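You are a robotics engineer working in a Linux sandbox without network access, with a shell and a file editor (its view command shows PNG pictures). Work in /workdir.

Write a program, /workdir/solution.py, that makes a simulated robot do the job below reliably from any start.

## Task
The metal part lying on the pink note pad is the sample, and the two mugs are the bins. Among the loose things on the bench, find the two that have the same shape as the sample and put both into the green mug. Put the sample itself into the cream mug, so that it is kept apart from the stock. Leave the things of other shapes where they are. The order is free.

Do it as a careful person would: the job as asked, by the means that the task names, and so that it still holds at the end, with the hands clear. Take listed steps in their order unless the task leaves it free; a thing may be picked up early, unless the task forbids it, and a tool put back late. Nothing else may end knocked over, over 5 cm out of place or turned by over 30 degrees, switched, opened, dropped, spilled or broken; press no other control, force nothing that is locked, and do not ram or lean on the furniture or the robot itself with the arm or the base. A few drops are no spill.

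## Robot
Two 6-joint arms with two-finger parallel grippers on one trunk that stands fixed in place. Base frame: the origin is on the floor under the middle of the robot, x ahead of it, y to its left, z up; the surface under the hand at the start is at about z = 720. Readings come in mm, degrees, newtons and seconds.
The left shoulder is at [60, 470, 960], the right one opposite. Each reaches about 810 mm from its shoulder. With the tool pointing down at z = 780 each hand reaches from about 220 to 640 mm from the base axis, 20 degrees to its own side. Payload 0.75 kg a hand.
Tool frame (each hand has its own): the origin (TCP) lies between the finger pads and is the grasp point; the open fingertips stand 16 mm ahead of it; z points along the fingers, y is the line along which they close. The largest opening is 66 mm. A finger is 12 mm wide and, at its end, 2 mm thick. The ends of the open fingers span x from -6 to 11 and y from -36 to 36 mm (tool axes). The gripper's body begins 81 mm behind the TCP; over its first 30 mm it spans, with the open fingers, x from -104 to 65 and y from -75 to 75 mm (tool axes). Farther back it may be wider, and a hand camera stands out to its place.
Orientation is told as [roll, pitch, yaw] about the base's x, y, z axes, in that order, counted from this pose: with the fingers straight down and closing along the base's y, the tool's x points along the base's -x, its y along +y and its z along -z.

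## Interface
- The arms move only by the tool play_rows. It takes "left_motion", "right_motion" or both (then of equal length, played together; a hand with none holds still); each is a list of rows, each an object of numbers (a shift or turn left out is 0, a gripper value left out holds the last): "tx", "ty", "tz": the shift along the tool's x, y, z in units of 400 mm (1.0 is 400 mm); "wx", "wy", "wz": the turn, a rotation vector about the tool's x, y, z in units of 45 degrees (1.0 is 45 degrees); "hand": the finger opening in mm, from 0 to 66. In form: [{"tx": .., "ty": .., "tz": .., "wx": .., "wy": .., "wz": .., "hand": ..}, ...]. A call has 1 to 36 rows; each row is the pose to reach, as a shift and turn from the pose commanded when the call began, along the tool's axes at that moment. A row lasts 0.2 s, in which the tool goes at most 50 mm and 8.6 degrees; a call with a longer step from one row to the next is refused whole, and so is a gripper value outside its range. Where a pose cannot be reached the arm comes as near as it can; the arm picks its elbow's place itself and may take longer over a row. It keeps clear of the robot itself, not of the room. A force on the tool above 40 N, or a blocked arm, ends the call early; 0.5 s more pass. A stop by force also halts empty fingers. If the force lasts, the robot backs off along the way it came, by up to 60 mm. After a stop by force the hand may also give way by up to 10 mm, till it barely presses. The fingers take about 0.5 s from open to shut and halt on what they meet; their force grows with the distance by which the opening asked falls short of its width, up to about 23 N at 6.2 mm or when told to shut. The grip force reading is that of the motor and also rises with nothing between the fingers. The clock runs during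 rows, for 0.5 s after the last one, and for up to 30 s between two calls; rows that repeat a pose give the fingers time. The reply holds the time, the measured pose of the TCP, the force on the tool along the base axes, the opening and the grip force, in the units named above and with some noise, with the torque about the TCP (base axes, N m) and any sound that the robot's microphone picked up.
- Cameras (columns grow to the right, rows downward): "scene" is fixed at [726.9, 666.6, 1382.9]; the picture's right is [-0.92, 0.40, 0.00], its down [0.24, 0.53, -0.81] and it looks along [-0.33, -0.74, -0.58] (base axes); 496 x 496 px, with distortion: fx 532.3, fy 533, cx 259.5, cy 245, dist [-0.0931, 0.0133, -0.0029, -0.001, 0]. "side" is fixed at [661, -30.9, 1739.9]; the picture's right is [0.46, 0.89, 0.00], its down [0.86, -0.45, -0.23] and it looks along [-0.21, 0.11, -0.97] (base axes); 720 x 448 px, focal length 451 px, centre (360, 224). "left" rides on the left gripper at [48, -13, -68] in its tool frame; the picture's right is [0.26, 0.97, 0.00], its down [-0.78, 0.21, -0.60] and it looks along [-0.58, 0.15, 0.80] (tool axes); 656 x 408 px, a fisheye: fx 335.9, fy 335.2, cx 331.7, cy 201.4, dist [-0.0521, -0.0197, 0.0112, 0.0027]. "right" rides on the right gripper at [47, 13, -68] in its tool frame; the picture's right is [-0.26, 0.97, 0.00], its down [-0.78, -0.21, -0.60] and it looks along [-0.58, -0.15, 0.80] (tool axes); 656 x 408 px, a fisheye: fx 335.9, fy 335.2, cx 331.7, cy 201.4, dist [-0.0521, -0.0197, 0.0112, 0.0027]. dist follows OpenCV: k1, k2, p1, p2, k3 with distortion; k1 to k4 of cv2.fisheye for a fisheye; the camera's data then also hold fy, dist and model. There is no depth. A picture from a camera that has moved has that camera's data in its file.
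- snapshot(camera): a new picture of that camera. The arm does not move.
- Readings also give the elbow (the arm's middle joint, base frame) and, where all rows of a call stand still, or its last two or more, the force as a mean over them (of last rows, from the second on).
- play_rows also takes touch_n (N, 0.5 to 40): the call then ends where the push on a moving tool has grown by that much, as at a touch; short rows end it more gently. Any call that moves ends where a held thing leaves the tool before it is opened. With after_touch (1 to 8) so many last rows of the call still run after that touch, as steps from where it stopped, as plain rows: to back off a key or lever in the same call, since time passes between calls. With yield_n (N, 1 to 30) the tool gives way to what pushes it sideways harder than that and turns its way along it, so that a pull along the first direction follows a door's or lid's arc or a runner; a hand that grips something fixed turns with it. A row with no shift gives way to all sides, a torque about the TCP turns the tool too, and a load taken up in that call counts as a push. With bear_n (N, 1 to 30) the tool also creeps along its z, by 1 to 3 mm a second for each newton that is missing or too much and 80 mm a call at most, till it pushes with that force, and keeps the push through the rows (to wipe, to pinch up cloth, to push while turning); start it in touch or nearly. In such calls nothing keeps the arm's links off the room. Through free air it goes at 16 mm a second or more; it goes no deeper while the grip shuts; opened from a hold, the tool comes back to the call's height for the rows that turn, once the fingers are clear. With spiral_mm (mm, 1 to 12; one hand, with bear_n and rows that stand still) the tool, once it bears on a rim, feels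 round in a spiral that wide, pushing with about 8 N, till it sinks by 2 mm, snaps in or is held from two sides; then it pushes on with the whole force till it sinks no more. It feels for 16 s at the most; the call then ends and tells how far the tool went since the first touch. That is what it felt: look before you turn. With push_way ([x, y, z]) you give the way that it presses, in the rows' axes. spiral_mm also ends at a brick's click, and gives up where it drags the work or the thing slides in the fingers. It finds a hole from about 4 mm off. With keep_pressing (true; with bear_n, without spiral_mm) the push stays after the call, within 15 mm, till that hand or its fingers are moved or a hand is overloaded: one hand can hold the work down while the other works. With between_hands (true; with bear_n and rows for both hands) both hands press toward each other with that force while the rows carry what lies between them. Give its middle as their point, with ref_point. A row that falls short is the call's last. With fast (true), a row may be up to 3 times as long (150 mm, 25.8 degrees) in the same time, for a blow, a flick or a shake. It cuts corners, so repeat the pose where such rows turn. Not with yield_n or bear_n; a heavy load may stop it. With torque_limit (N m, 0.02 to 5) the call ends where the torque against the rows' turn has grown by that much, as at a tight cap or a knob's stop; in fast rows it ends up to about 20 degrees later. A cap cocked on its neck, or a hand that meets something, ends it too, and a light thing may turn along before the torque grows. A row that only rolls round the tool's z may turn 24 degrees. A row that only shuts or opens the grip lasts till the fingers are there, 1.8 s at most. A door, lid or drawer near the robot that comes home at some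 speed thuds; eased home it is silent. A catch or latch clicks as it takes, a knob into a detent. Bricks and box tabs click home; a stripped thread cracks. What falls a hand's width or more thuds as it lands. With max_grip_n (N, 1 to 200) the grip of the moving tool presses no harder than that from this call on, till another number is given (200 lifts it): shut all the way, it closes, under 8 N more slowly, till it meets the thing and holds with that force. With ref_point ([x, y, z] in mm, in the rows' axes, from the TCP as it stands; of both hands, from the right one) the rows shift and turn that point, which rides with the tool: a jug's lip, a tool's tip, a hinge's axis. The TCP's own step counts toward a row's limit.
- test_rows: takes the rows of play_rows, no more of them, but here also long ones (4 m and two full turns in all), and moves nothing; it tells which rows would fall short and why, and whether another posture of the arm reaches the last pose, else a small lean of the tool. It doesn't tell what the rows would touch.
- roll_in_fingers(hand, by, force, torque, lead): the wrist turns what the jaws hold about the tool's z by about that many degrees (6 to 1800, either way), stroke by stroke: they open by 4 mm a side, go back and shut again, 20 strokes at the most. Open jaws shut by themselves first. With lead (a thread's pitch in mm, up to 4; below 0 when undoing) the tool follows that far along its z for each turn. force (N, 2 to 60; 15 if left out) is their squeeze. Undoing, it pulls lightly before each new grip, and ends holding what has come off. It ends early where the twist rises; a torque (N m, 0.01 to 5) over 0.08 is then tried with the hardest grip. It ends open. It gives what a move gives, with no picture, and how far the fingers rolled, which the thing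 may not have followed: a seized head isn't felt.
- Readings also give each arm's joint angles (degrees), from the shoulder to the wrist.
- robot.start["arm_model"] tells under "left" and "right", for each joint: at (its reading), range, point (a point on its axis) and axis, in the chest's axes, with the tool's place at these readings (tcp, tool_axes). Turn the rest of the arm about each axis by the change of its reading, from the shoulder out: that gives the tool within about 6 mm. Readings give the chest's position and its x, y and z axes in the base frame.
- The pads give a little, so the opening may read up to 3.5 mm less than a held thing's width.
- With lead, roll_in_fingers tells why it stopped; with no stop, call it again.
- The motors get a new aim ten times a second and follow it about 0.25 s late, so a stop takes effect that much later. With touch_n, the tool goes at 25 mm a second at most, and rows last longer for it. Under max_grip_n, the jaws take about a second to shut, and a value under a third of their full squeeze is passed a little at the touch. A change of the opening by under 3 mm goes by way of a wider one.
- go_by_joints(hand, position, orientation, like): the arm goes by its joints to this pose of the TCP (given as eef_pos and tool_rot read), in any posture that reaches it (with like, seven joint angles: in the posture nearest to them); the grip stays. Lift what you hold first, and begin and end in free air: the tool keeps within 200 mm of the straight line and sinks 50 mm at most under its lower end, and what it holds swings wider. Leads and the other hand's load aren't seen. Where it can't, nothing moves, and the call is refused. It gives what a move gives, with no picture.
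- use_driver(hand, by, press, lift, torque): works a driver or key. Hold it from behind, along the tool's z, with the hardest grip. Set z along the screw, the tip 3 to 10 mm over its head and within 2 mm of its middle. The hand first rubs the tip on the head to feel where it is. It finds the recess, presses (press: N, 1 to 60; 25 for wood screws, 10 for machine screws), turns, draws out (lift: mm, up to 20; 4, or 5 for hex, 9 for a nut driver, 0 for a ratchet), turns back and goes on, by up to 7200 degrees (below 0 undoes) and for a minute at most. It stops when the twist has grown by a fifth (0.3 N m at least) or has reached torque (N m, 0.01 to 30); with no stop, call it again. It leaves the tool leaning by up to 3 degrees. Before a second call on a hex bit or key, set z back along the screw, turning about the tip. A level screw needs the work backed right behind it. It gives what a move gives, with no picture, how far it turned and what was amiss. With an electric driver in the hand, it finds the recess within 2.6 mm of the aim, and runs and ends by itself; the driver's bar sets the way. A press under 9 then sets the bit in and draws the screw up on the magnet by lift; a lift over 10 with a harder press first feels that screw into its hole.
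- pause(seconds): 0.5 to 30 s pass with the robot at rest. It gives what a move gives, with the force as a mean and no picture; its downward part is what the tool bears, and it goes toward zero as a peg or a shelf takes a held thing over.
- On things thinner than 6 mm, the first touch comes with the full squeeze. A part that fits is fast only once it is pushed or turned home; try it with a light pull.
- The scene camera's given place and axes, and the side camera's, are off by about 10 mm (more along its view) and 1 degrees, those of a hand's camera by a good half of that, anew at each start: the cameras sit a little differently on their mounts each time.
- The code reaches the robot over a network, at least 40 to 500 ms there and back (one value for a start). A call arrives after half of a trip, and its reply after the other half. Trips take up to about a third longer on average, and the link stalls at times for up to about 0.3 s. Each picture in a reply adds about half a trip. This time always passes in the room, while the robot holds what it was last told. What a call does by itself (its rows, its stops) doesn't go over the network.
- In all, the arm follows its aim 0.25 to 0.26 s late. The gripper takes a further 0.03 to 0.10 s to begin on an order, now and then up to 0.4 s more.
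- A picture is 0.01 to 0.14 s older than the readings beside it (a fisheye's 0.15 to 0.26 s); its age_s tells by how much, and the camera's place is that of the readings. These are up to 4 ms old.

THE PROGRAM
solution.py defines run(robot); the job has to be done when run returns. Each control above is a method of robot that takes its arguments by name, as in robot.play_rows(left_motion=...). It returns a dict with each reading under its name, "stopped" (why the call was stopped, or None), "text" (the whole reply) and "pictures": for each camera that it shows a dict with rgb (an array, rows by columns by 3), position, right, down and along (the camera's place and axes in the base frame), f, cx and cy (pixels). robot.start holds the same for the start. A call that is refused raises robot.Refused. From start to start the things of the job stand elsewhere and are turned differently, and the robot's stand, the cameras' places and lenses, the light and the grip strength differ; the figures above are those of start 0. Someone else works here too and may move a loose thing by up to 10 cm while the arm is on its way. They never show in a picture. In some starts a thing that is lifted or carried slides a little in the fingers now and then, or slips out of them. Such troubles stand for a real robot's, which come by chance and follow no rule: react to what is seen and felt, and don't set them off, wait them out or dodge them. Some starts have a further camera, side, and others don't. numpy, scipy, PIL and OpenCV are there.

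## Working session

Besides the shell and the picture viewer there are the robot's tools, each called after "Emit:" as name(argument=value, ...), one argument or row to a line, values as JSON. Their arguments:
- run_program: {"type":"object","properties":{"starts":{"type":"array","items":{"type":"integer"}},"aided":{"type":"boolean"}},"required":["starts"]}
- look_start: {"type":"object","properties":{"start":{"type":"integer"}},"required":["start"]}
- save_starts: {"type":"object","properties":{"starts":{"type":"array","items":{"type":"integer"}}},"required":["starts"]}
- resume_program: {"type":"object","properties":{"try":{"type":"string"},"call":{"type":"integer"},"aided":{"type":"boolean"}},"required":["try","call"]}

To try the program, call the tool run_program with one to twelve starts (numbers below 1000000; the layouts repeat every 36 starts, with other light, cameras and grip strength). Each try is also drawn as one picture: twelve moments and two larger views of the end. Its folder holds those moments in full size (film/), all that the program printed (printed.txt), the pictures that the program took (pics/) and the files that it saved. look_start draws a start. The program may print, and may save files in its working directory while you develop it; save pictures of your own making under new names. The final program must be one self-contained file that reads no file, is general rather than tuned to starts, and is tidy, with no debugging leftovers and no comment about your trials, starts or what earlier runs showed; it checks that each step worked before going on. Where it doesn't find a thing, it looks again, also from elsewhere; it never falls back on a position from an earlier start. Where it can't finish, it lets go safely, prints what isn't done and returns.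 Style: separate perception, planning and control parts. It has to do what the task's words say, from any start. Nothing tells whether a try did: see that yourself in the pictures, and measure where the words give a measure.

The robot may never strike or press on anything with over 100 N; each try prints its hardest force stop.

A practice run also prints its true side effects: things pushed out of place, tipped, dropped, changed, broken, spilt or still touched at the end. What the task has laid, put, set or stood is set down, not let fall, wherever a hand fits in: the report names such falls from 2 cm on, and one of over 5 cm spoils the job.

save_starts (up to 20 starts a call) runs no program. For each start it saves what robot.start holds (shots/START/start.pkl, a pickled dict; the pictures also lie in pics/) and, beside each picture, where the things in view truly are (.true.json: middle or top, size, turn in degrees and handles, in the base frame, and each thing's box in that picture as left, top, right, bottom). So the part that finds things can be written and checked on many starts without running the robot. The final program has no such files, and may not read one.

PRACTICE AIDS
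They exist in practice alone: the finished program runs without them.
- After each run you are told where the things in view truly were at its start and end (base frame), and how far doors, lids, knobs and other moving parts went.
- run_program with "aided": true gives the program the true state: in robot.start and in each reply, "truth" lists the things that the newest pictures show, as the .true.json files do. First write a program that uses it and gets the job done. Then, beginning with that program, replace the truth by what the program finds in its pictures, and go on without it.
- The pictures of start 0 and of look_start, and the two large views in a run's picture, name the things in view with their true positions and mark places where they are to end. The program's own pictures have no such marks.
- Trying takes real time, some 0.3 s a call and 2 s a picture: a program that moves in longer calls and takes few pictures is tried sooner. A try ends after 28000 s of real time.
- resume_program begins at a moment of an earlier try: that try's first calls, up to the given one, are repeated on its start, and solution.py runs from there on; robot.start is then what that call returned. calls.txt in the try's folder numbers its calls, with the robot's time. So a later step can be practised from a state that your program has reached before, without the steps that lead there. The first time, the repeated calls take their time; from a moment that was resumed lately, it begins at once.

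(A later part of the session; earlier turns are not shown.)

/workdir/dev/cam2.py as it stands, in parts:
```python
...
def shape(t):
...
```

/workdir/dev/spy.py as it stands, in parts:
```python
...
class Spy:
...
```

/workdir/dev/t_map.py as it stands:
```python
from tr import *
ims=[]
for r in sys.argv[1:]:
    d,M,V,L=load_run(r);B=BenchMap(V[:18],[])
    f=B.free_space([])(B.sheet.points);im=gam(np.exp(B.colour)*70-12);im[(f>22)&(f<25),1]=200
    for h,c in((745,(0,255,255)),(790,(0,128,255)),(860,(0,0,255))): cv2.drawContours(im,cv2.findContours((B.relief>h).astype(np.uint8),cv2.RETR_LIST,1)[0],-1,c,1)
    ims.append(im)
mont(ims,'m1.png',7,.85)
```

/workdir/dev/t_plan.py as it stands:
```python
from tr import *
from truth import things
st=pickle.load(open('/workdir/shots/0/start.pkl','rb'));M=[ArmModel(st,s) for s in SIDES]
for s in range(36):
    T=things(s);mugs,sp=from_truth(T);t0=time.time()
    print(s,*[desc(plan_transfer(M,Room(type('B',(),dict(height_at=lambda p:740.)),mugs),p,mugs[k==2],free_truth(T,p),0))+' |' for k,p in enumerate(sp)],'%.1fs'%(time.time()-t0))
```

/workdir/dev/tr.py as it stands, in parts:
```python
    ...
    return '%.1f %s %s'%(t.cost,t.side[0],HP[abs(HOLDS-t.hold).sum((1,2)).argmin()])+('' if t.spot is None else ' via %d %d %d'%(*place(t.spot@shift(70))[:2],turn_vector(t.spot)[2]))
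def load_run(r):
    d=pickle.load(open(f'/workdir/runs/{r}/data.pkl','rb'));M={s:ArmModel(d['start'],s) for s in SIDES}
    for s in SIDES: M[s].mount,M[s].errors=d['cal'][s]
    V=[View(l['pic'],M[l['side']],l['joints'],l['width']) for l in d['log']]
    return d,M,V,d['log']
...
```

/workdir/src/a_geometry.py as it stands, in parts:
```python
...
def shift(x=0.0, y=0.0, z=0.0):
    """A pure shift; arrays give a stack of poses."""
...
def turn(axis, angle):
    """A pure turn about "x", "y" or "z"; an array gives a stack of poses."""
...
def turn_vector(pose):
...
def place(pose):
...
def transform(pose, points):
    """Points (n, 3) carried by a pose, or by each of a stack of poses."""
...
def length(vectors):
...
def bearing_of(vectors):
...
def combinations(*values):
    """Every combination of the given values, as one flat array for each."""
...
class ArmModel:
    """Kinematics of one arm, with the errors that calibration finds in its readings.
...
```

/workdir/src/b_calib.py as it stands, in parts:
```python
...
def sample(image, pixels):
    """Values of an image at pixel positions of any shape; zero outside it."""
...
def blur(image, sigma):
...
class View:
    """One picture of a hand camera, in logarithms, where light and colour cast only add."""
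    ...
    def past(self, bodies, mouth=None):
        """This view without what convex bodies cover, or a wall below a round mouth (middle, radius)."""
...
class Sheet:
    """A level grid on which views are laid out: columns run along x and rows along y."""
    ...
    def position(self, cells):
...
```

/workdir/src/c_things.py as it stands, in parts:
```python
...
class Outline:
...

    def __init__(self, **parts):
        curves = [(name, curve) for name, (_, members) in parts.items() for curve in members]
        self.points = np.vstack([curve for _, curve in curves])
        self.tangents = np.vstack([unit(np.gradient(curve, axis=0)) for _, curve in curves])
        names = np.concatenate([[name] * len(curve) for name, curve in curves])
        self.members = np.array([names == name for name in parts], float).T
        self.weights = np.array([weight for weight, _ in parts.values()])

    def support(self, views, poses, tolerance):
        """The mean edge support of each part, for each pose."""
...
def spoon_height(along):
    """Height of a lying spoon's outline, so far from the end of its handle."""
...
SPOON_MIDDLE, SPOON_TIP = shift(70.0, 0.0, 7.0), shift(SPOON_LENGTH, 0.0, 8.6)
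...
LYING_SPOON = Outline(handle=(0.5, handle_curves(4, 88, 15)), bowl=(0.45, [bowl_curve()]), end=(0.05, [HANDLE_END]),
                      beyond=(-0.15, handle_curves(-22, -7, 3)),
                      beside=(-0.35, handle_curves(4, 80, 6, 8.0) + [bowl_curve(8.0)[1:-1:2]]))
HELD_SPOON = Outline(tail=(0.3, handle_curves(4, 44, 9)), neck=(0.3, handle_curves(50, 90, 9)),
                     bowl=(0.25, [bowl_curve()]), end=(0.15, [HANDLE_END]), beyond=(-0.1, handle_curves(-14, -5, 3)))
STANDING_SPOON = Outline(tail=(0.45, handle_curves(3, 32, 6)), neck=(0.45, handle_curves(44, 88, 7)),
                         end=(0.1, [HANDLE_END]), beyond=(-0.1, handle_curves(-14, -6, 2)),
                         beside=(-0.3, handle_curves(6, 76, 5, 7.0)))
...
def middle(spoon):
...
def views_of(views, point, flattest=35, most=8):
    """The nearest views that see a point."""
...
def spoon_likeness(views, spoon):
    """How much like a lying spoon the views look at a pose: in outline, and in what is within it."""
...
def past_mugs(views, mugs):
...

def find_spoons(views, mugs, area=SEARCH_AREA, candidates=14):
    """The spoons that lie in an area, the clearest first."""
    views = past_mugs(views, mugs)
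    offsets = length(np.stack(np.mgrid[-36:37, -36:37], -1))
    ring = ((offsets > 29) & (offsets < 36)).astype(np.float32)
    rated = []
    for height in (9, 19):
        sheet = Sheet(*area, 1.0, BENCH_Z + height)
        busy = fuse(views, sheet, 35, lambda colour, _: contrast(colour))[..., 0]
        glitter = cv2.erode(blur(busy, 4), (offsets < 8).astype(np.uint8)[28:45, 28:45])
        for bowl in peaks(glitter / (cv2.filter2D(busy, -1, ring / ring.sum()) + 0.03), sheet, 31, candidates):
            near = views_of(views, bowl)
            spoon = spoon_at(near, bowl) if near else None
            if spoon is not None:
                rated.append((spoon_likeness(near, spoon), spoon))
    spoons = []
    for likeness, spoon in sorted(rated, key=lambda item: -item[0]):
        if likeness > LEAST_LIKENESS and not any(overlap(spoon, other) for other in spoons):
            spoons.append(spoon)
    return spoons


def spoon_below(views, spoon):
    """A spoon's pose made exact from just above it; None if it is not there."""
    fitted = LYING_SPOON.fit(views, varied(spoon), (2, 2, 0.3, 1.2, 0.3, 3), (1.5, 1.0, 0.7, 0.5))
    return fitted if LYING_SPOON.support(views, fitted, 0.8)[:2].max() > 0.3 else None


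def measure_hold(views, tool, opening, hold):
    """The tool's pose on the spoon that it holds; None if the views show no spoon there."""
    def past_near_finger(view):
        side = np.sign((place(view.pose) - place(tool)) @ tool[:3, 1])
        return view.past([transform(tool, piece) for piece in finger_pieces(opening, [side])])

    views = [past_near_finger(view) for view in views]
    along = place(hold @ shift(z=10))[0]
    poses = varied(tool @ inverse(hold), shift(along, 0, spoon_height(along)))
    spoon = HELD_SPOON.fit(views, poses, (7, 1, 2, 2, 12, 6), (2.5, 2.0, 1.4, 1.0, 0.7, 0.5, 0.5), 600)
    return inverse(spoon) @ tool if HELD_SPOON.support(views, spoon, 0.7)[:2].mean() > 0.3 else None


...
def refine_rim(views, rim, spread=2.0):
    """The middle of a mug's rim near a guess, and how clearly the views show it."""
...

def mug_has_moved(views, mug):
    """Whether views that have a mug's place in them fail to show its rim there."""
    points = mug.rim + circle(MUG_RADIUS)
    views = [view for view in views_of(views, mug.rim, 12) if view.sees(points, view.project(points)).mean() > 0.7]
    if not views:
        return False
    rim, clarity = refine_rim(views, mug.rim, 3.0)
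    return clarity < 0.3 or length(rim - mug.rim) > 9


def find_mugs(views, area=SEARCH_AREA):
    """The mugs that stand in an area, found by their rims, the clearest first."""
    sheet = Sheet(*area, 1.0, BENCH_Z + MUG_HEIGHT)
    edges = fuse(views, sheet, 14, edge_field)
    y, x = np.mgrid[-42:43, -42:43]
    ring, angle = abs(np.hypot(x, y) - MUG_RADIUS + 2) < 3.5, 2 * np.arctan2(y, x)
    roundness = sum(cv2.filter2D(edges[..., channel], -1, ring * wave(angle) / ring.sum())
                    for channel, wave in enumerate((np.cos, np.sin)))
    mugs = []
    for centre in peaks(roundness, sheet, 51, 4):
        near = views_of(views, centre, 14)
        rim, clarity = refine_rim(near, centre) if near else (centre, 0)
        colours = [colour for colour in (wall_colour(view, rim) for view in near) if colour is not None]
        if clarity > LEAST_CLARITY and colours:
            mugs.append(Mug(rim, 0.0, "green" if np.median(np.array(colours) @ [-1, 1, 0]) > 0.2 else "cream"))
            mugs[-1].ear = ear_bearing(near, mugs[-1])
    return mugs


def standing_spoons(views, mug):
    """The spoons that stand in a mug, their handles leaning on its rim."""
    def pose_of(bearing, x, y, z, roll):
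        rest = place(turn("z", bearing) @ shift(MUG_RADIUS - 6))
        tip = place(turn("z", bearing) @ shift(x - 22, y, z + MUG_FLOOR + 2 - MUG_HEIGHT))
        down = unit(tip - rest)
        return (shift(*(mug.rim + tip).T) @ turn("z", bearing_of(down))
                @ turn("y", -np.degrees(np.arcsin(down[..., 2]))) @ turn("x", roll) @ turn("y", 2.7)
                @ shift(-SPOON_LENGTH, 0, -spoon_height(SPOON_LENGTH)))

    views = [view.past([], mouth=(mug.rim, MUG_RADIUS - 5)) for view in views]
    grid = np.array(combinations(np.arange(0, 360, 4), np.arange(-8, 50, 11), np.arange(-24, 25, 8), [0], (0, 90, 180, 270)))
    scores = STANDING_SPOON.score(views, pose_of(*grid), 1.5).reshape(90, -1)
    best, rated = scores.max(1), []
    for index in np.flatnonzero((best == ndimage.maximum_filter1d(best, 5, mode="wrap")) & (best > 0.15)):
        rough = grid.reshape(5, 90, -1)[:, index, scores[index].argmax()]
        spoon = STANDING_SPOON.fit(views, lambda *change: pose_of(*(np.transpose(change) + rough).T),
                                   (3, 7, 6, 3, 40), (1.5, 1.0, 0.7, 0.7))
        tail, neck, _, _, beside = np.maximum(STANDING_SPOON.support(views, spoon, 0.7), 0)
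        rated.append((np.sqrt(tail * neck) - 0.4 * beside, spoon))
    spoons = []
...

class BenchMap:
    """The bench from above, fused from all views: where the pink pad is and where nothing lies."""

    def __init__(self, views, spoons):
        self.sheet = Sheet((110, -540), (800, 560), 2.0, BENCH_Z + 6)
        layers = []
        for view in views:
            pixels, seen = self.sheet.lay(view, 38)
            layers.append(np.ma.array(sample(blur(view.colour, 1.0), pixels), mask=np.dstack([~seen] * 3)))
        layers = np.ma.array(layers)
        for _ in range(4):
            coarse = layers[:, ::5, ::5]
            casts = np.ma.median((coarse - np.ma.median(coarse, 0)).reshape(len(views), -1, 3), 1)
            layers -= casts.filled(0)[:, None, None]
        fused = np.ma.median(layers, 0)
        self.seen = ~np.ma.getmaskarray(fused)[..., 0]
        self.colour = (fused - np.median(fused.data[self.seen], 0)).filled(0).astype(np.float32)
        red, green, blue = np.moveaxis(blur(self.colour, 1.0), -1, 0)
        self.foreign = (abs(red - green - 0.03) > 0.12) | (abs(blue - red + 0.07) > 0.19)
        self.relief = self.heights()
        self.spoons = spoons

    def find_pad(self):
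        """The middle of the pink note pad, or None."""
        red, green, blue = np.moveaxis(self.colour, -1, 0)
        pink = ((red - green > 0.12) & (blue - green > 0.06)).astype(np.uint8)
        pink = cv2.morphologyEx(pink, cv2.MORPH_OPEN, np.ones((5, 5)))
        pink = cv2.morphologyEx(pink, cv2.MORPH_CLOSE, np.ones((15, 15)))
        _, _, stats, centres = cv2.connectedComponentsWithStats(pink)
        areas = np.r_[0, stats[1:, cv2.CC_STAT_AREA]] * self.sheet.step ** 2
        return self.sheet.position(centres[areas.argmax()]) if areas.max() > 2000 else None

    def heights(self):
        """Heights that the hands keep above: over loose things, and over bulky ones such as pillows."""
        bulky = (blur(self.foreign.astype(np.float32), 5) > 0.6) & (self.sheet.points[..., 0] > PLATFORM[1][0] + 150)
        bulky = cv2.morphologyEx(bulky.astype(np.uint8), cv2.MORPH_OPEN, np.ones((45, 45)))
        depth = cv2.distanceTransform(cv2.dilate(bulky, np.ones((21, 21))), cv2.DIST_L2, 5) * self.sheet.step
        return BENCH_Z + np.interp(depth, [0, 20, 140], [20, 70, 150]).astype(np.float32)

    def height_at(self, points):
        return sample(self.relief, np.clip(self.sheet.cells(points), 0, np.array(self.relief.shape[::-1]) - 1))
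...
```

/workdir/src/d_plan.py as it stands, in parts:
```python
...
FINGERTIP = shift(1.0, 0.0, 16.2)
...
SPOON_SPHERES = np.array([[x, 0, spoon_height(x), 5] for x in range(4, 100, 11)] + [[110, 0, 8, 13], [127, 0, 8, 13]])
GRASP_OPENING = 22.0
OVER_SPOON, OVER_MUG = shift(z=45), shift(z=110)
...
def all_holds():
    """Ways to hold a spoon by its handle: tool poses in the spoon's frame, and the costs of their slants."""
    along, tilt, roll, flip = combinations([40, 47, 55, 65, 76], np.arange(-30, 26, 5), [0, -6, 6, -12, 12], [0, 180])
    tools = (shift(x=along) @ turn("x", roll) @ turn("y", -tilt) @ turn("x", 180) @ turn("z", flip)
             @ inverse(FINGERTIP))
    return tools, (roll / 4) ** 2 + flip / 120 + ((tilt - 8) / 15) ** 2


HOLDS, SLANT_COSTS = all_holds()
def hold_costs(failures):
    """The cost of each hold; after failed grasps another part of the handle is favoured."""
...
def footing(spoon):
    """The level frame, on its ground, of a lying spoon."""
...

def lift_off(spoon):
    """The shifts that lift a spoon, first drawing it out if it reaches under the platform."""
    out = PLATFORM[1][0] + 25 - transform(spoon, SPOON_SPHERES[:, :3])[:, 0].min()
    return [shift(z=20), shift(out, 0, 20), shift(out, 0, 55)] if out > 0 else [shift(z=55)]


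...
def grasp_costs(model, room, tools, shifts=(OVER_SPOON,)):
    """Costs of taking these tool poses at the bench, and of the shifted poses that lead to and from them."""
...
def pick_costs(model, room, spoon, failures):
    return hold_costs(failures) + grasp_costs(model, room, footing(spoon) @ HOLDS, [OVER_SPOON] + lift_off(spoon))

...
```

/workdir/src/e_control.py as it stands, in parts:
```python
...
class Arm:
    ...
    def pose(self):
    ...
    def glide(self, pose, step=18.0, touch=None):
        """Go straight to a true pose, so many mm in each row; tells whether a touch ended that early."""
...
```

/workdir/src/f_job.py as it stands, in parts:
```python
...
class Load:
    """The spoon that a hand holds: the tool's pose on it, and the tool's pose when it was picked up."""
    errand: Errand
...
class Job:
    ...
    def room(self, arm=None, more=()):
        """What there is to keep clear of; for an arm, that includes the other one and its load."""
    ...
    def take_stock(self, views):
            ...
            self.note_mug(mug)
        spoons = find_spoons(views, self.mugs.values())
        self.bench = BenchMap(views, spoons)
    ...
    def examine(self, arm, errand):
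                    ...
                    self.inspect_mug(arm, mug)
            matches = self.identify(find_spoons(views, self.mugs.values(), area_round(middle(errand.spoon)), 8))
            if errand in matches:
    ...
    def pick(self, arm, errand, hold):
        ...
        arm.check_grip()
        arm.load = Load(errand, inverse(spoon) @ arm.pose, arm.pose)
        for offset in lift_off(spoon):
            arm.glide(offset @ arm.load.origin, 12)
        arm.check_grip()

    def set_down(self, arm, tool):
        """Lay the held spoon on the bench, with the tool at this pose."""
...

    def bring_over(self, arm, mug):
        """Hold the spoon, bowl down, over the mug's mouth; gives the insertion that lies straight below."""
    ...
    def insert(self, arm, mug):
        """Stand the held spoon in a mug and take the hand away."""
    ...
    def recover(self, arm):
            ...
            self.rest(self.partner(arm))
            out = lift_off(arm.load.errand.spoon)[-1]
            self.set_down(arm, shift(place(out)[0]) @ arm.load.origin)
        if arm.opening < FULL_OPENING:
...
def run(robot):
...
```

View /workdir/dev/m1.png

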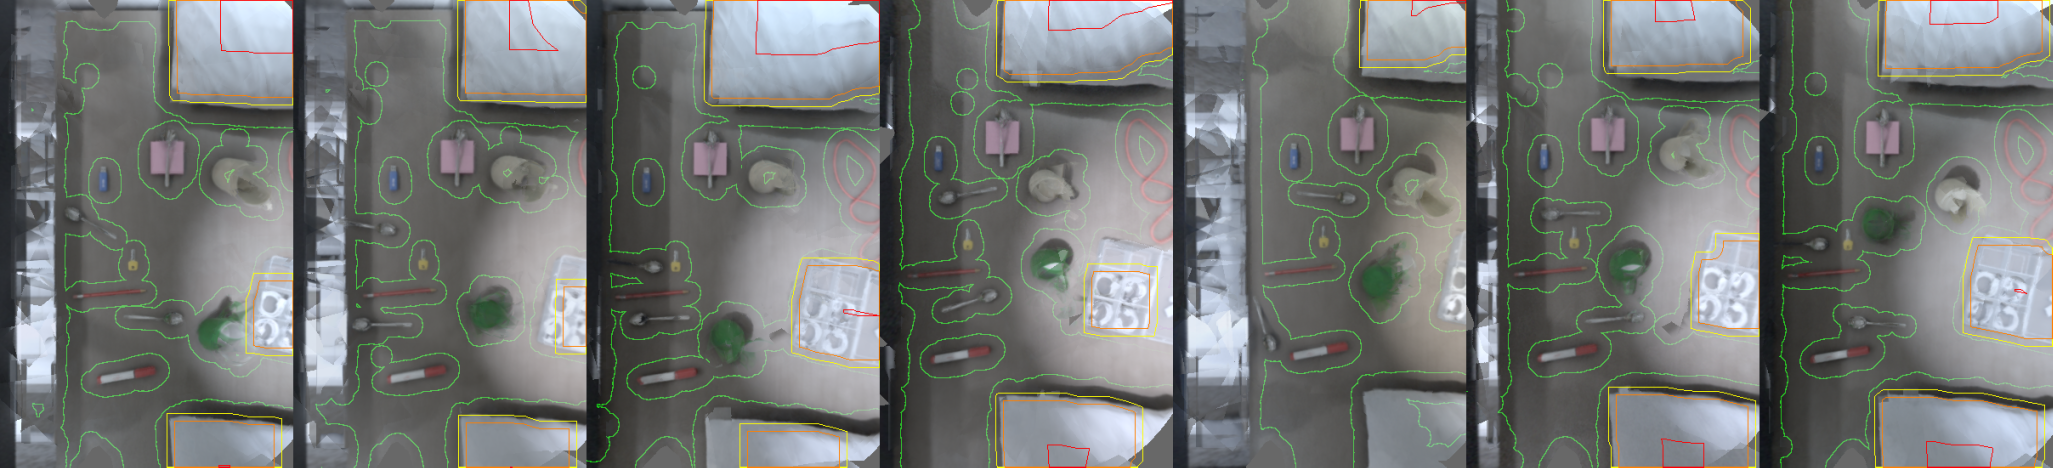

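```bash
cd /workdir && df -h . | tail -1; ls runs/008_start0/pics | head -8; head -20 runs/008_start0/spy.txt | cut -c1-60; python3 - <<'E'
p='src/c_things.py';s=open(p).read()
a=s.index('class BenchMap')
s=s[:a]+'''class BenchMap:
    """The bench from above, fused from all views: where it is bare, how high things are, where the pad is."""

    def __init__(self, views, spoons):
        self.sheet = Sheet((110, -540), (800, 560), 2.0, BENCH_Z + 6)
        self.colour, seen = self.fuse_colours(views)
        red, green, blue = np.moveaxis(blur(self.colour, 1.0), -1, 0)
        levels = np.clip(self.colour * 70 + 128, 0, 255).astype(np.uint8)
        stands_out = abs(levels.astype(float) - cv2.medianBlur(levels, 25)).max(-1) / 70 > 0.13
        tinted = (abs(red - green - 0.03) > 0.12) | (abs(blue - red + 0.07) > 0.19)
        self.covered = self.painted((stands_out | tinted | ~seen).astype(np.uint8), spoons, 0)
        self.covered = cv2.morphologyEx(self.covered, cv2.MORPH_OPEN, np.ones((2, 2)))
        self.relief = self.heights()

    def fuse_colours(self, views):
        """The colour of each cell, counted from the bench's, and whether any view sees it."""
        layers = []
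        for view in views:
            pixels, seen = self.sheet.lay(view, 38)
            layers.append(np.ma.array(sample(blur(view.colour, 1.0), pixels), mask=np.dstack([~seen] * 3)))
        layers = np.ma.array(layers)
        for _ in range(4):
            coarse = layers[:, ::5, ::5]
            casts = np.ma.median((coarse - np.ma.median(coarse, 0)).reshape(len(views), -1, 3), 1)
            layers -= casts.filled(0)[:, None, None]
        fused = np.ma.median(layers, 0)
        seen = ~np.ma.getmaskarray(fused)[..., 0]
        return (fused - np.median(fused.data[seen], 0)).filled(0).astype(np.float32), seen

    def painted(self, mask, spoons, value):
        mask = mask.copy()
        for spoon in spoons:
            cells = self.sheet.cells(transform(spoon, LYING_SPOON.points))
            cv2.fillConvexPoly(mask, cv2.convexHull(np.round(cells).astype(np.int32)), value)
        return mask

    def heights(self):
        """Heights that the hands keep above: over loose things, and over bulky ones such as pillows."""
        _, regions = cv2.connectedComponents(1 - cv2.dilate(self.covered, np.ones((7, 7))))
        bare = regions == np.bincount(regions.ravel(), regions.ravel() > 0).argmax()
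        bulky = (~bare & (self.sheet.points[..., 0] > PLATFORM[1][0] + 150)).astype(np.uint8)
        bulky = cv2.dilate(cv2.erode(bulky, np.ones((81, 81))), np.ones((85, 85)))
        depth = cv2.distanceTransform(bulky, cv2.DIST_L2, 5) * self.sheet.step
        return BENCH_Z + np.interp(depth, [0, 30, 160], [20, 70, 150]).astype(np.float32)

    def height_at(self, points):
        return sample(self.relief, np.clip(self.sheet.cells(points), 0, np.array(self.relief.shape[::-1]) - 1))

    def free_space(self, spoons):
        """A function that gives the distance from all that is not bare bench, with spoons lying like this."""
        bare = 1 - self.painted(self.covered, spoons, 1)
        distance = cv2.distanceTransform(bare, cv2.DIST_L2, 5) * self.sheet.step
        return lambda points: sample(distance, self.sheet.cells(points))

    def find_pad(self):
        """The middle of the pink note pad, or None."""
        red, green, blue = np.moveaxis(self.colour, -1, 0)
        pink = ((red - green > 0.12) & (blue - green > 0.06)).astype(np.uint8)
        pink = cv2.morphologyEx(pink, cv2.MORPH_OPEN, np.ones((5, 5)))
        pink = cv2.morphologyEx(pink, cv2.MORPH_CLOSE, np.ones((15, 15)))
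        _, _, stats, centres = cv2.connectedComponentsWithStats(pink)
        areas = np.r_[0, stats[1:, cv2.CC_STAT_AREA]] * self.sheet.step ** 2
        return self.sheet.position(centres[areas.argmax()]) if areas.max() > 2000 else None


'''
open(p,'w').write(s)
p='src/d_plan.py';s=open(p).read()
s=s.replace('''    along, tilt, roll, flip = combinations([40, 47, 55, 65, 76], np.arange(-30, 26, 5), [0, -6, 6, -12, 12], [0, 180])
    tools = (shift(x=along) @ turn("x", roll) @ turn("y", -tilt) @ turn("x", 180) @ turn("z", flip)
             @ inverse(FINGERTIP))
    return tools, (roll / 4) ** 2 + flip / 120 + ((tilt - 8) / 15) ** 2
''','''    along, tilt, roll, flip = combinations([40, 47, 55, 65, 76], np.arange(-40, 36, 5),
                                           [0, -6, 6, -12, 12, -20, 20, -30, 30], [0, 180])
    raised = GRASP_OPENING / 2 * np.sin(np.radians(abs(roll)))
    tools = (shift(along, 0, raised) @ turn("x", roll) @ turn("y", -tilt) @ turn("x", 180) @ turn("z", flip)
             @ inverse(FINGERTIP))
    deep = spoon_height(along) - raised > 4.2
    return tools[deep], ((roll / 4.5) ** 2 + flip / 120 + ((tilt - 5) / 14) ** 2)[deep]
''')
s=s.replace('''def lift_off(spoon):
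    """The shifts that lift a spoon, first drawing it out if it reaches under the platform."""
    out = PLATFORM[1][0] + 25 - transform(spoon, SPOON_SPHERES[:, :3])[:, 0].min()
    return [shift(z=20), shift(out, 0, 20), shift(out, 0, 55)] if out > 0 else [shift(z=55)]
''','''def lift_off(room, spoon):
    """The shifts that lift a spoon; one that reaches under the platform is first drawn out, away from the mugs."""
    out = PLATFORM[1][0] + 18 - transform(spoon, SPOON_SPHERES[:, :3])[:, 0].min()
    if out <= 0:
        return [shift(z=55)]
    from_mug = min((middle(spoon) - mug.rim for mug in room.mugs), key=length)
    aside = out * np.sign(from_mug[1]) * (length(from_mug) < 260)
    return [shift(z=22), shift(out, aside, 22), shift(out, aside, 55)]
''').replace('''    return hold_costs(failures) + grasp_costs(model, room, footing(spoon) @ HOLDS, [OVER_SPOON] + lift_off(spoon))''','''    shifts = [OVER_SPOON] + lift_off(room, spoon)
    return hold_costs(failures) + grasp_costs(model, room, footing(spoon) @ HOLDS, shifts)''')
open(p,'w').write(s)
p='src/f_job.py';s=open(p).read()
s=s.replace('''        arm.load = Load(errand, inverse(spoon) @ arm.pose, arm.pose)
        for offset in lift_off(spoon):
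            arm.glide(offset @ arm.load.origin, 12)
''','''        way_up = lift_off(self.room(), spoon) @ arm.pose
        arm.load = Load(errand, inverse(spoon) @ arm.pose, shift(z=-55) @ way_up[-1])
        for tool in way_up:
            arm.glide(tool, 12)
''').replace('''            out = lift_off(arm.load.errand.spoon)[-1]
            self.set_down(arm, shift(place(out)[0]) @ arm.load.origin)''','''            self.set_down(arm, arm.load.origin)''').replace("and the tool's pose when it was picked up.","and a tool pose that lays it back.")
open(p,'w').write(s)
p='dev/tr.py';s=open(p).read()
a=s.index('HP=');b=s.index('def load_run')
s=s[:a]+'''def hd(h):
    z=h[:3,2];return 'd%.0f z%.1f t%.0f r%.0f %s'%(*place(h@FINGERTIP)[::2],np.degrees(np.arcsin(z[0])),np.degrees(np.arctan2(z[1],-z[2])),'F' if h[0,0]<0 else '')
def desc(t):
    if t.hold is None: return 'NONE'
    return '%.1f %s %s'%(t.cost,t.side[0],hd(t.hold))+('' if t.spot is None else ' via %d %d %d'%(*place(t.spot@shift(70))[:2],turn_vector(t.spot)[2]))
'''+s[b:]+'''
class Run:
    def __init__(s,r):
        r=r if 'start' in r else '%03d_start%s'%(int(r.split('_')[0]),r.split('_')[1])
        s.dir=f'/workdir/runs/{r}/';s.d=pickle.load(open(s.dir+'data.pkl','rb'));s.M={k:ArmModel(s.d['start'],k) for k in SIDES};s.L=s.d['log'];s.calls=s.d['calls']
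        for k in SIDES: s.M[k].mount,s.M[k].errors=s.d['cal'][k]
    def view(s,i):
        l=s.L[i];return View(dict(l['pic'],rgb=cv2.imdecode(l['png'],1)),s.M[l['side']],l['joints'],l['width'])
    def views(s,I): return [s.view(i) for i in I]
'''
open(p,'w').write(s)
E
cat > dev/harness.py <<'E'
from spy import *
import load,traceback,inspect
def harness(robot,patch=None):
    robot=Spy(robot);LOG=[];CALLS=[];out=open('job.txt','w');J=[]
    def say(*a): print('%3d'%robot.n,*a,file=out,flush=True)
    load.print=lambda *a:(say('PRINT',*a),None if a[0].startswith('Done') else print(robot.n,str(a[0])[:150]))
    sp=lambda p:'None' if p is None else '(%.0f %.0f %.0f y%.0f p%.0f%s)'%(*middle(p),bearing_of(p[:3,0]),np.degrees(np.arcsin(p[2,0])),' OVER' if p[2,2]<0 else '')
    look=Arm.look
    def spied(a):
        v=look(a);v.index=len(LOG)
        LOG.append(dict(tag=[f.function for f in inspect.stack()[1:] if f.function not in('look_at','f')][0],n=robot.n,side=a.side,pic={k:x for k,x in robot.pic.items() if k!='rgb'},png=cv2.imencode('.png',robot.pic['rgb'])[1],joints=a.joints,width=a.width,truth=robot.truth));return v
    Arm.look=spied
    def wrap(name,show):
        g=getattr(load,name)
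        def f(views,*a):
            t=time.time();r=g(views,*a);I=[v.index for v in views];CALLS.append((name,I,copy.deepcopy(a),copy.deepcopy(r)));x=show(r,views,*a)
            if x is not None: say(name,'%d-%d'%(I[0],I[-1]),x)
            return r
        setattr(load,name,f)
    wrap('find_spoons',lambda r,V,m,*a:[sp(p)+'%.2f'%spoon_likeness(views_of(past_mugs(V,m),place(p@shift(116,0,9)),30),p) for p in r])
    wrap('find_mugs',lambda r,*a:[(m.colour,m.rim.round(),int(m.ear)) for m in r])
    wrap('spoon_below',lambda r,V,p:(sp(r),(100*LYING_SPOON.support(V,p if r is None else r,.8)).round()))
    wrap('measure_hold',lambda r,V,T,w,h:(w,hd(h),None if r is None else (hd(r),(100*HELD_SPOON.support(V,T@inverse(r),.7)).round())))
    wrap('standing_spoons',lambda r,V,m:[sp(p)+str((100*STANDING_SPOON.support([v.past([],(m.rim,34)) for v in V],p,.7)).round()) for p in r])
    wrap('mug_has_moved',lambda r,V,m:(m.colour,r,(refine_rim(V,m.rim,3)[0]-m.rim).round(),round(refine_rim(V,m.rim,3)[1],2)) if r or len(V)==1 else None)
    def method(cls,name,show):
        g=getattr(cls,name)
        def f(s,*a):
            r=g(s,*a);say(name,show(r,s,*a));return r
        setattr(cls,name,f)
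    method(Job,'__init__',lambda r,s,*a:J.append(s))
    method(Job,'plan',lambda r,s,e:e.name+' '+desc(r))
    method(Job,'bring_over',lambda r,s,a,m:'%.1f bend %d tip %s pitch %.0f'%(r.cost,r.bend,(place(r.tool@inverse(a.load.hold)@SPOON_TIP)-m.rim+[0,0,88]).round(),np.degrees(np.arccos(-r.tool[2,2]))))
    method(Arm,'land',lambda r,a,p:(place(a.pose)-place(p),place(a.pose@FINGERTIP)[2].round(1),robot.last[a.side+'_force']))
    method(Arm,'release',lambda r,a:robot.last[a.side+'_force'])
    g=load.adjust_bundle;load.adjust_bundle=lambda *a:(lambda r:(say('bundle',r),r)[1])(g(*a))
    np.set_printoptions(legacy='1.25')
    if patch: patch(robot,say)
    try: load.run(robot)
    except Exception: say(traceback.format_exc());print(traceback.format_exc()[-700:])
    finally:
        pickle.dump(dict(start=robot.start,log=LOG,calls=CALLS,cal={s:(a.model.mount,a.model.errors) for s,a in J[0].arms.items()}),open('data.pkl','wb'))
E
sed -i 's/self.mugs.values())/list(self.mugs.values()))/; s/find_spoons(views, self.mugs.values(),/find_spoons(views, list(self.mugs.values()),/' src/f_job.py
cat > solution.py <<'E'
import sys; sys.path.insert(0,'/workdir/dev')
from harness import harness as run
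E
cp solution.py dev/sol_dev.py; cd dev; python3 t_map.py 005_start0 006_start{1,2,3,4,5,34}; python3 t_plan.py | grep -E "via|NONE"
```

```text
/dev/vda        252G  2.6G   79G   4% /
000_left.json
000_left.png
000_right.json
000_right.png
000_scene.json
000_scene.png
000_side.json
000_side.png
1 go_by_joints right 2.0  [323.4, -468.5, 1079.5] [12.8, 0.8
2 go_by_joints left 3.9  [371.7, 154.1, 957.5] [2.4, -3.8, 6
3 go_by_joints left 5.8  [406.1, 177.6, 869.1] [2.8, -2.7, 6
4 go_by_joints left 7.7  [421.8, 213.6, 787.3] [3.0, -2.9, 4
5 pause seconds 11.6     ('t', 462, 207, 727, 1, 0) ('m', 61
6 go_by_joints left 13.2  [420.7, 214.5, 915.0] [-1.2, 1.8, 
7 pause seconds 14.6     ('t', 462, 207, 727, 1, 0) ('m', 61
8 snapshot left None     ('t', 462, 207, 727, 1, 0) ('m', 61
9 go_by_joints left 16.8  [436.1, 212.6, 782.9] [3.5, -3.9, 
10 play_rows left 18.7  [436.5, 213.3, 747.8] [3.6, -2.1, 5.
11 play_rows left 20.2 stopped in row 3 (left hand): the for
12 play_rows left 22.0  [435.7, 214.6, 744.3] [6.3, -4.0, -1
13 play_rows left 23.5  [440.3, 210.6, 788.0] [-1.0, 0.6, -9
14 play_rows left 25.2  [425.0, 210.8, 757.7] [4.3, -3.1, 6.
15 play_rows left 27.7 stopped in row 7 (left hand): the for
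16 play_rows left 29.8  [425.6, 210.4, 757.9] [-2.7, 1.4, -1
17 play_rows left 31.5  [419.3, 211.3, 803.4] [-3.1, 1.5, -8
18 pause seconds 32.9     ('t', 462, 207, 727, 1, 0) ('m', 6
19 snapshot left None     ('t', 462, 207, 727, 1, 0) ('m', 6
20 go_by_joints left 34.7  [434.9, 212.8, 782.1] [-12.5, 7.9
2 4.8 l d47 z0.0 t5 r-0 F | 14.7 l d76 z0.0 t-20 r-0 F via 420 80 -140 | 2.4 r d47 z0.0 t10 r-0  | 0.7s
4 2.2 l d47 z0.0 t10 r-0  | 3.0 r d47 z0.0 t5 r-0  via 380 -40 -40 | 4.4 r d47 z0.0 t5 r-0  | 0.6s
6 2.2 l d47 z0.0 t10 r-0  | 3.5 r d47 z0.0 t0 r-0  via 380 -40 -40 | 4.9 r d47 z0.0 t5 r-0  | 0.7s
9 4.7 l d47 z1.1 t5 r6  | 12.6 l d55 z1.1 t-25 r6  via 300 -20 -160 | 2.8 r d47 z0.0 t15 r-0  | 0.9s
18 10.7 l d47 z1.1 t-25 r6  via 360 140 -19 | 11.2 r d47 z1.1 t-25 r-6  via 380 20 -100 | 2.2 r d47 z0.0 t10 r-0  | 1.0s
19 13.3 l d65 z0.0 t-25 r-0 F via 320 240 40 | 6.9 l d47 z0.0 t-5 r-0  | 2.2 r d47 z0.0 t10 r-0  | 0.9s
21 12.2 l d55 z0.0 t-25 r-0 F via 320 240 -140 | 2.3 l d47 z0.0 t20 r-0  | 3.4 r d47 z0.0 t5 r-0  | 0.6s
22 11.3 l d55 z0.0 t-25 r-0 F via 320 180 -140 | 8.1 r d47 z0.0 t-20 r-0 F via 400 -40 -80 | 2.2 r d47 z0.0 t10 r-0  | 1.3s
24 7.2 l d47 z0.0 t0 r-0 F | 8.7 r d47 z1.1 t-10 r-6  via 280 -20 -100 | 2.2 r d47 z0.0 t10 r-0  | 1.1s
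27 5.9 l d47 z0.0 t5 r-0 F | 9.2 r d47 z1.1 t-20 r-6  via 280 40 160 | 2.2 r d47 z0.0 t10 r-0  | 1.0s
34 2.2 l d47 z0.0 t10 r-0  | 21.3 l d76 z1.1 t-30 r-6  via 420 140 180 | 2.8 r d47 z0.0 t5 r-0  | 0.6s
```

View /workdir/dev/m1.png

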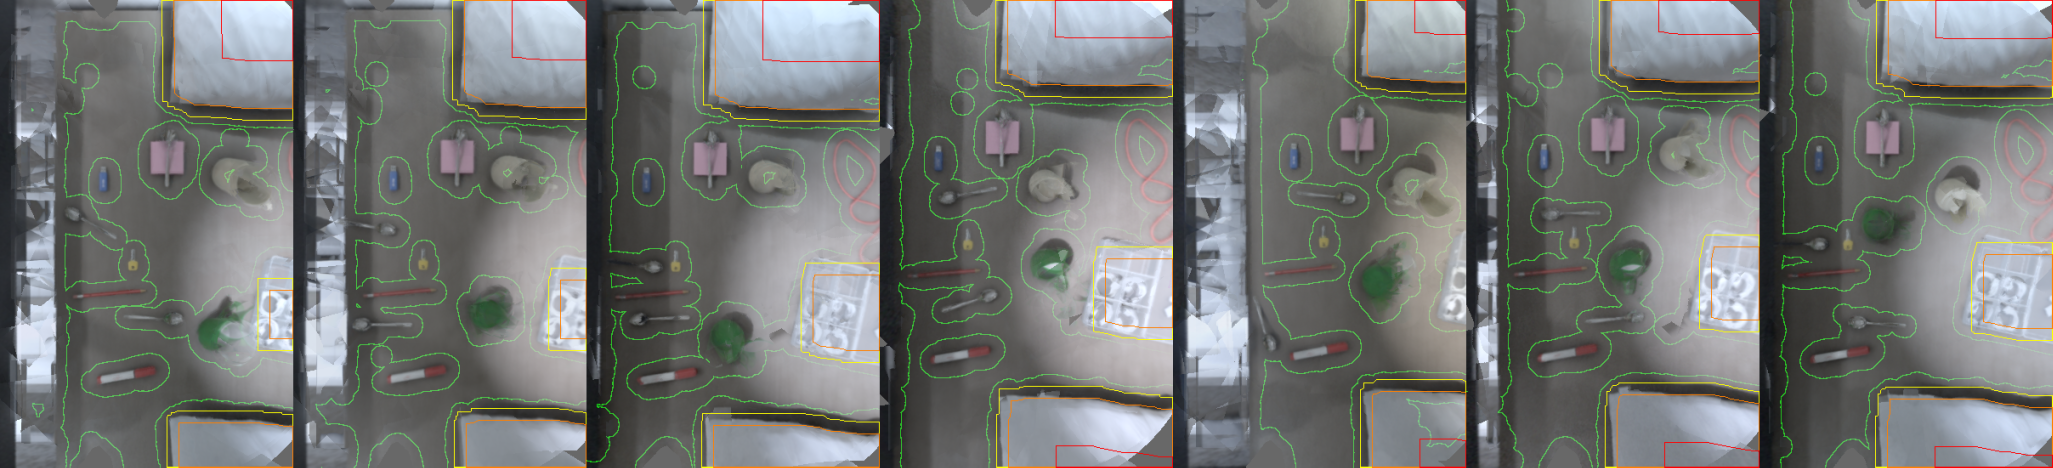

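Emit:
run_program(
  starts=[0],
  aided=true,
)

```text
start 0: the program ran to its end; ended at 1203 s after 739 calls; force stops 0; side effects: none; picture: runs/009_start0/film.png
truly, at the start (base frame, mm): teaspoon middle [462.0, 207.0, 727.0], turned 1.0 degrees; mug middle [612.0, 229.0, 767.0], turned -75.0 degrees; teaspoon middle [316.0, -15.0, 727.0], turned -151.0 degrees; teaspoon middle [495.0, -170.0, 736.0], turned -90.0 degrees; mug middle [652.0, -118.0, 767.0], turned 48.0 degrees; usb stick middle [345.0, -120.0, 724.0], turned -90.0 degrees; pencil middle [360.0, 150.0, 724.0], turned -5.0 degrees; sticky notes middle [495.0, -170.0, 725.0], turned -90.0 degrees; room key middle [415.0, 70.0, 721.0], turned -90.0 degrees; marker pen middle [400.0, 340.0, 729.0], turned -10.0 degrees
truly, at the end (base frame, mm): teaspoon middle [606.0, 230.0, 790.0], turned 91.0 degrees; mug middle [612.0, 229.0, 767.0], turned -75.0 degrees; teaspoon middle [603.0, 223.0, 791.0], turned 95.0 degrees; teaspoon middle [651.0, -115.0, 789.0], turned -129.0 degrees; mug middle [652.0, -118.0, 767.0], turned 48.0 degrees; marker pen middle [400.0, 340.0, 729.0], turned -10.0 degrees
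truly, parts that move: left bench drawer slides from 0 (shut) to 360 (open) mm: 0 at the start, 0 to 0 on the way, 0 at the end; right bench drawer slides from 0 (shut) to 360 (open) mm: 0 at the start, 0 to 0 on the way, 0 at the end
75 With the sample: the right arm stopped: stopped in row 6 (right hand): the held thing left the tool; the commanded pose is now the measured one.
135 With the first matching spoon: the first matching spoon is no longer under the hand.
237 With the second matching spoon: the left fingers stand 0.0 mm apart, which is no spoon's handle.
298 With the second matching spoon: neither arm can take the second matching spoon to its mug.
473 With the second matching spoon: neither arm can take the second matching spoon to its mug.
480 With the second matching spoon: neither arm can take the second matching spoon to its mug.
```

```bash
cd /workdir; cat runs/009_start0/job.txt
```

```text
  0 __init__ None
 60 bundle [ 55  99  34 110 143  81  63  83  69   2  67  38  59  71  63  50  75  62]
 60 find_mugs 0-17 [('green', array([613., 246., 815.]), 285), ('cream', array([ 646., -132.,  816.]), 54)]
 60 find_spoons 0-17 ['(322 -15 727 y-151 p0)0.57', '(468 206 728 y1 p1)0.55', '(501 -170 736 y-89 p1)0.47']
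 60 plan the sample 3.0 r d47 z0.0 t5 r-0 
 66 find_spoons 18-19 ['(501 -170 737 y-90 p2)0.36', '(336 -11 725 y-143 p3)0.27']
 70 spoon_below 20-20 ('(501 -168 736 y-90 p2)', array([62., 11., 27.,  0., -1.]))
 73 land (array([ 1.3,  2.3, -0.4]), 729.0, [12.4, 9.5, 0.9])
 75 PRINT With the sample: the right arm stopped: stopped in row 6 (right hand): the held thing left the tool; the commanded pose is now the measured one.
 76 release [0.0, -0.3, -0.4]
 78 plan the sample 3.4 r d47 z0.0 t5 r-0 
 84 find_spoons 21-22 ['(504 -164 736 y-90 p1)0.34']
 84 plan the sample 3.2 r d47 z0.0 t5 r-0 
 88 spoon_below 23-23 ('(507 -162 735 y-90 p1)', array([61., 27., 20.,  0., 15.]))
 92 land (array([0.9, 0.6, 0.8]), 729.0, [6.1, 3.1, 6.0])
 97 bring_over 4.7 bend 1 tip [ -4. -10.  12.] pitch 72
102 mug_has_moved 25-25 ('cream', False, array([-0.,  4.,  0.]), 0.68)
102 measure_hold 24-25 (6.4, 'd45 z1.4 t4 r12 ', ('d46 z1.9 t3 r1 ', array([63., 46., 45., 32., -1.])))
103 bring_over 3.3 bend 1 tip [-5. -9. 12.] pitch 72
106 mug_has_moved 26-26 ('cream', False, array([-0.,  3., -0.]), 0.59)
108 release [-12.3, -4.5, 5.7]
123 find_mugs 27-29 [('cream', array([ 647., -132.,  814.]), 48), ('cream', array([827., -96., 812.]), 132)]
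123 find_spoons 27-29 []
123 standing_spoons 27-29 ['(656 -118 789 y-126 p-52 OVER)[36. 71. 35. -3. -7.]']
123 plan the first matching spoon 2.4 l d47 z0.0 t10 r-0 
131 find_spoons 30-31 ['(322 -16 725 y-150 p-1)0.57']
135 spoon_below 32-32 ('None', array([-1.,  2.,  0.,  7., -0.]))
135 PRINT With the first matching spoon: the first matching spoon is no longer under the hand.
136 release [0.5, -0.6, 0.3]
138 plan the first matching spoon 2.4 l d47 z0.0 t10 r-0 
144 find_spoons 33-34 ['(400 -32 725 y-147 p-2)0.31']
144 plan the first matching spoon 3.2 r d47 z0.0 t-5 r-0  via 400 -40 -40
144 plan the first matching spoon 3.2 r d47 z0.0 t-5 r-0  via 400 -40 -40
152 find_spoons 35-36 ['(397 -33 727 y-145 p-0)0.48']
158 spoon_below 37-37 ('(397 -33 727 y-145 p-0)', array([65., 14., 71., 10.,  3.]))
162 land (array([0.8, 0.7, 0.5]), 720.5, [-16.7, -22.0, 7.4])
169 land (array([0.6, 0.7, 0.6]), 720.6, [-6.6, -8.7, 7.1])
170 release [-6.4, -7.3, 0.6]
172 plan the first matching spoon 2.3 l d47 z0.0 t20 r-0 
182 find_spoons 38-39 ['(399 -41 732 y-41 p2)0.34']
182 plan the first matching spoon 2.3 l d47 z0.0 t20 r-0 
188 spoon_below 40-40 ('(402 -39 733 y-39 p2)', array([54., 19., 31., -1.,  5.]))
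192 land (array([ 0.2,  0.5, -3.9]), 721.8, [-8.3, 13.2, 5.4])
196 bring_over 2.9 bend 1 tip [1. 6. 6.] pitch 64
202 mug_has_moved 42-42 ('green', False, array([-4., -0., -0.]), 0.66)
202 measure_hold 41-42 (6.1, 'd47 z-3.5 t18 r-13 ', ('d44 z2.2 t19 r-10 ', array([54., 21., 40., 74., -0.])))
203 bring_over 1.3 bend 1 tip [0. 6. 6.] pitch 63
206 mug_has_moved 43-43 ('green', False, array([-4., -1., -0.]), 0.63)
208 release [-15.1, 0.4, 4.9]
221 find_mugs 44-46 [('green', array([613., 246., 814.]), 288)]
221 find_spoons 44-46 ['(471 208 730 y1 p-2)0.60']
221 standing_spoons 44-46 ['(612 224 789 y83 p-61 OVER)[49. 81. 36. -4. -2.]']
221 plan the second matching spoon 1.7 l d47 z0.0 t10 r-0 
227 find_spoons 47-48 ['(469 207 727 y1 p0)0.43']
231 spoon_below 49-49 ('(468 207 727 y1 p0)', array([64., 11., 31.,  1.,  0.]))
235 land (array([-0.4, -1.5, -0.3]), 719.7, [-5.9, 3.5, 12.8])
237 PRINT With the second matching spoon: the left fingers stand 0.0 mm apart, which is no spoon's handle.
238 release [-3.5, 2.3, -0.6]
240 plan the second matching spoon 1.7 l d47 z0.0 t10 r-0 
246 find_spoons 50-51 ['(463 202 727 y1 p-0)0.50']
246 plan the second matching spoon 1.7 l d47 z0.0 t10 r-0 
250 spoon_below 52-52 ('(463 202 727 y2 p-0)', array([59., 15., 31., -0.,  3.]))
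254 land (array([ 0. , -1. , -0.3]), 719.7, [-13.2, 10.1, 10.8])
258 bring_over 3.2 bend 1 tip [ 3. 17. 12.] pitch 65
263 mug_has_moved 54-54 ('green', False, array([-1., -2.,  0.]), 0.72)
263 measure_hold 53-54 (6.1, 'd48 z1.1 t11 r-19 ', ('d47 z0.2 t12 r-13 ', array([44., 45., 60., 88.,  9.])))
264 bring_over 1.6 bend 1 tip [ 1. 13. 12.] pitch 70
267 mug_has_moved 55-55 ('green', False, array([-1., -2., -0.]), 0.59)
269 release [-16.8, 1.2, 7.3]
282 find_mugs 56-58 [('green', array([613., 246., 815.]), 285)]
282 find_spoons 56-58 []
282 standing_spoons 56-58 ['(616 224 790 y86 p-59 OVER)[40. 60. 47. -4. -3.]']
292 find_mugs 59-61 [('green', array([613., 246., 814.]), 285)]
292 find_spoons 59-61 []
292 standing_spoons 59-61 ['(611 224 789 y97 p-60 OVER)[39. 53. -3. -9.  3.]']
292 plan the second matching spoon NONE
298 find_spoons 62-63 ['(714 185 733 y95 p11 OVER)0.26']
298 plan the second matching spoon NONE
298 PRINT With the second matching spoon: neither arm can take the second matching spoon to its mug.
298 plan the second matching spoon NONE
304 find_spoons 64-65 []
312 find_spoons 66-67 []
372 find_mugs 68-85 [('green', array([613., 246., 815.]), 285), ('cream', array([ 647., -133.,  815.]), 48)]
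372 find_spoons 68-85 ['(781 281 728 y-156 p-6)0.01']
372 plan the second matching spoon NONE
381 find_spoons 86-87 []
390 find_spoons 88-89 []
448 find_mugs 90-107 [('cream', array([ 647., -132.,  815.]), 51), ('green', array([614., 245., 814.]), 288)]
448 find_spoons 90-107 []
459 find_mugs 108-110 [('green', array([614., 245., 814.]), 285)]
459 find_spoons 108-110 ['(758 279 729 y-160 p6 OVER)0.26']
459 plan the second matching spoon NONE
465 find_spoons 111-112 []
473 find_spoons 113-114 ['(814 298 725 y0 p-3)0.27']
473 plan the second matching spoon NONE
473 PRINT With the second matching spoon: neither arm can take the second matching spoon to its mug.
473 plan the second matching spoon NONE
480 find_spoons 115-116 ['(726 120 726 y97 p-2)0.37']
480 plan the second matching spoon NONE
480 PRINT With the second matching spoon: neither arm can take the second matching spoon to its mug.
480 plan the second matching spoon NONE
488 find_spoons 117-118 []
497 find_spoons 119-120 []
555 find_mugs 121-138 [('green', array([613., 246., 815.]), 285), ('cream', array([ 648., -132.,  813.]), 54)]
555 find_spoons 121-138 []
567 find_mugs 139-141 [('green', array([613., 246., 814.]), 285)]
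567 find_spoons 139-141 []
567 standing_spoons 139-141 ['(615 227 788 y88 p-56 OVER)[57. 78. 39. -0.  4.]']
576 find_mugs 142-144 [('green', array([614., 246., 813.]), 285)]
576 find_spoons 142-144 []
576 standing_spoons 142-144 ['(615 224 790 y78 p-70)[57. 65. 47.  0. -0.]']
576 plan the second matching spoon NONE
583 find_spoons 145-146 []
592 find_spoons 147-148 []
651 find_mugs 149-166 [('green', array([613., 246., 814.]), 285), ('cream', array([ 646., -133.,  815.]), 48)]
651 find_spoons 149-166 ['(784 281 727 y-157 p-0)0.02']
651 plan the second matching spoon NONE
660 find_spoons 167-168 []
666 find_spoons 169-170 []
725 find_mugs 171-188 [('cream', array([ 646., -132.,  815.]), 48), ('green', array([614., 246., 814.]), 285)]
725 find_spoons 171-188 []
737 find_mugs 189-191 [('green', array([614., 246., 814.]), 285)]
737 find_spoons 189-191 []
737 standing_spoons 189-191 ['(614 227 787 y91 p-56 OVER)[45. 70. 55. -2.  8.]', '(582 258 792 y89 p-73 OVER)[ 35.  59. -22.   6.  -2.]']
739 PRINT Done: the sample into the cream mug.
739 PRINT Done: the first matching spoon into the green mug.
739 PRINT Done: the second matching spoon into the green mug.
```

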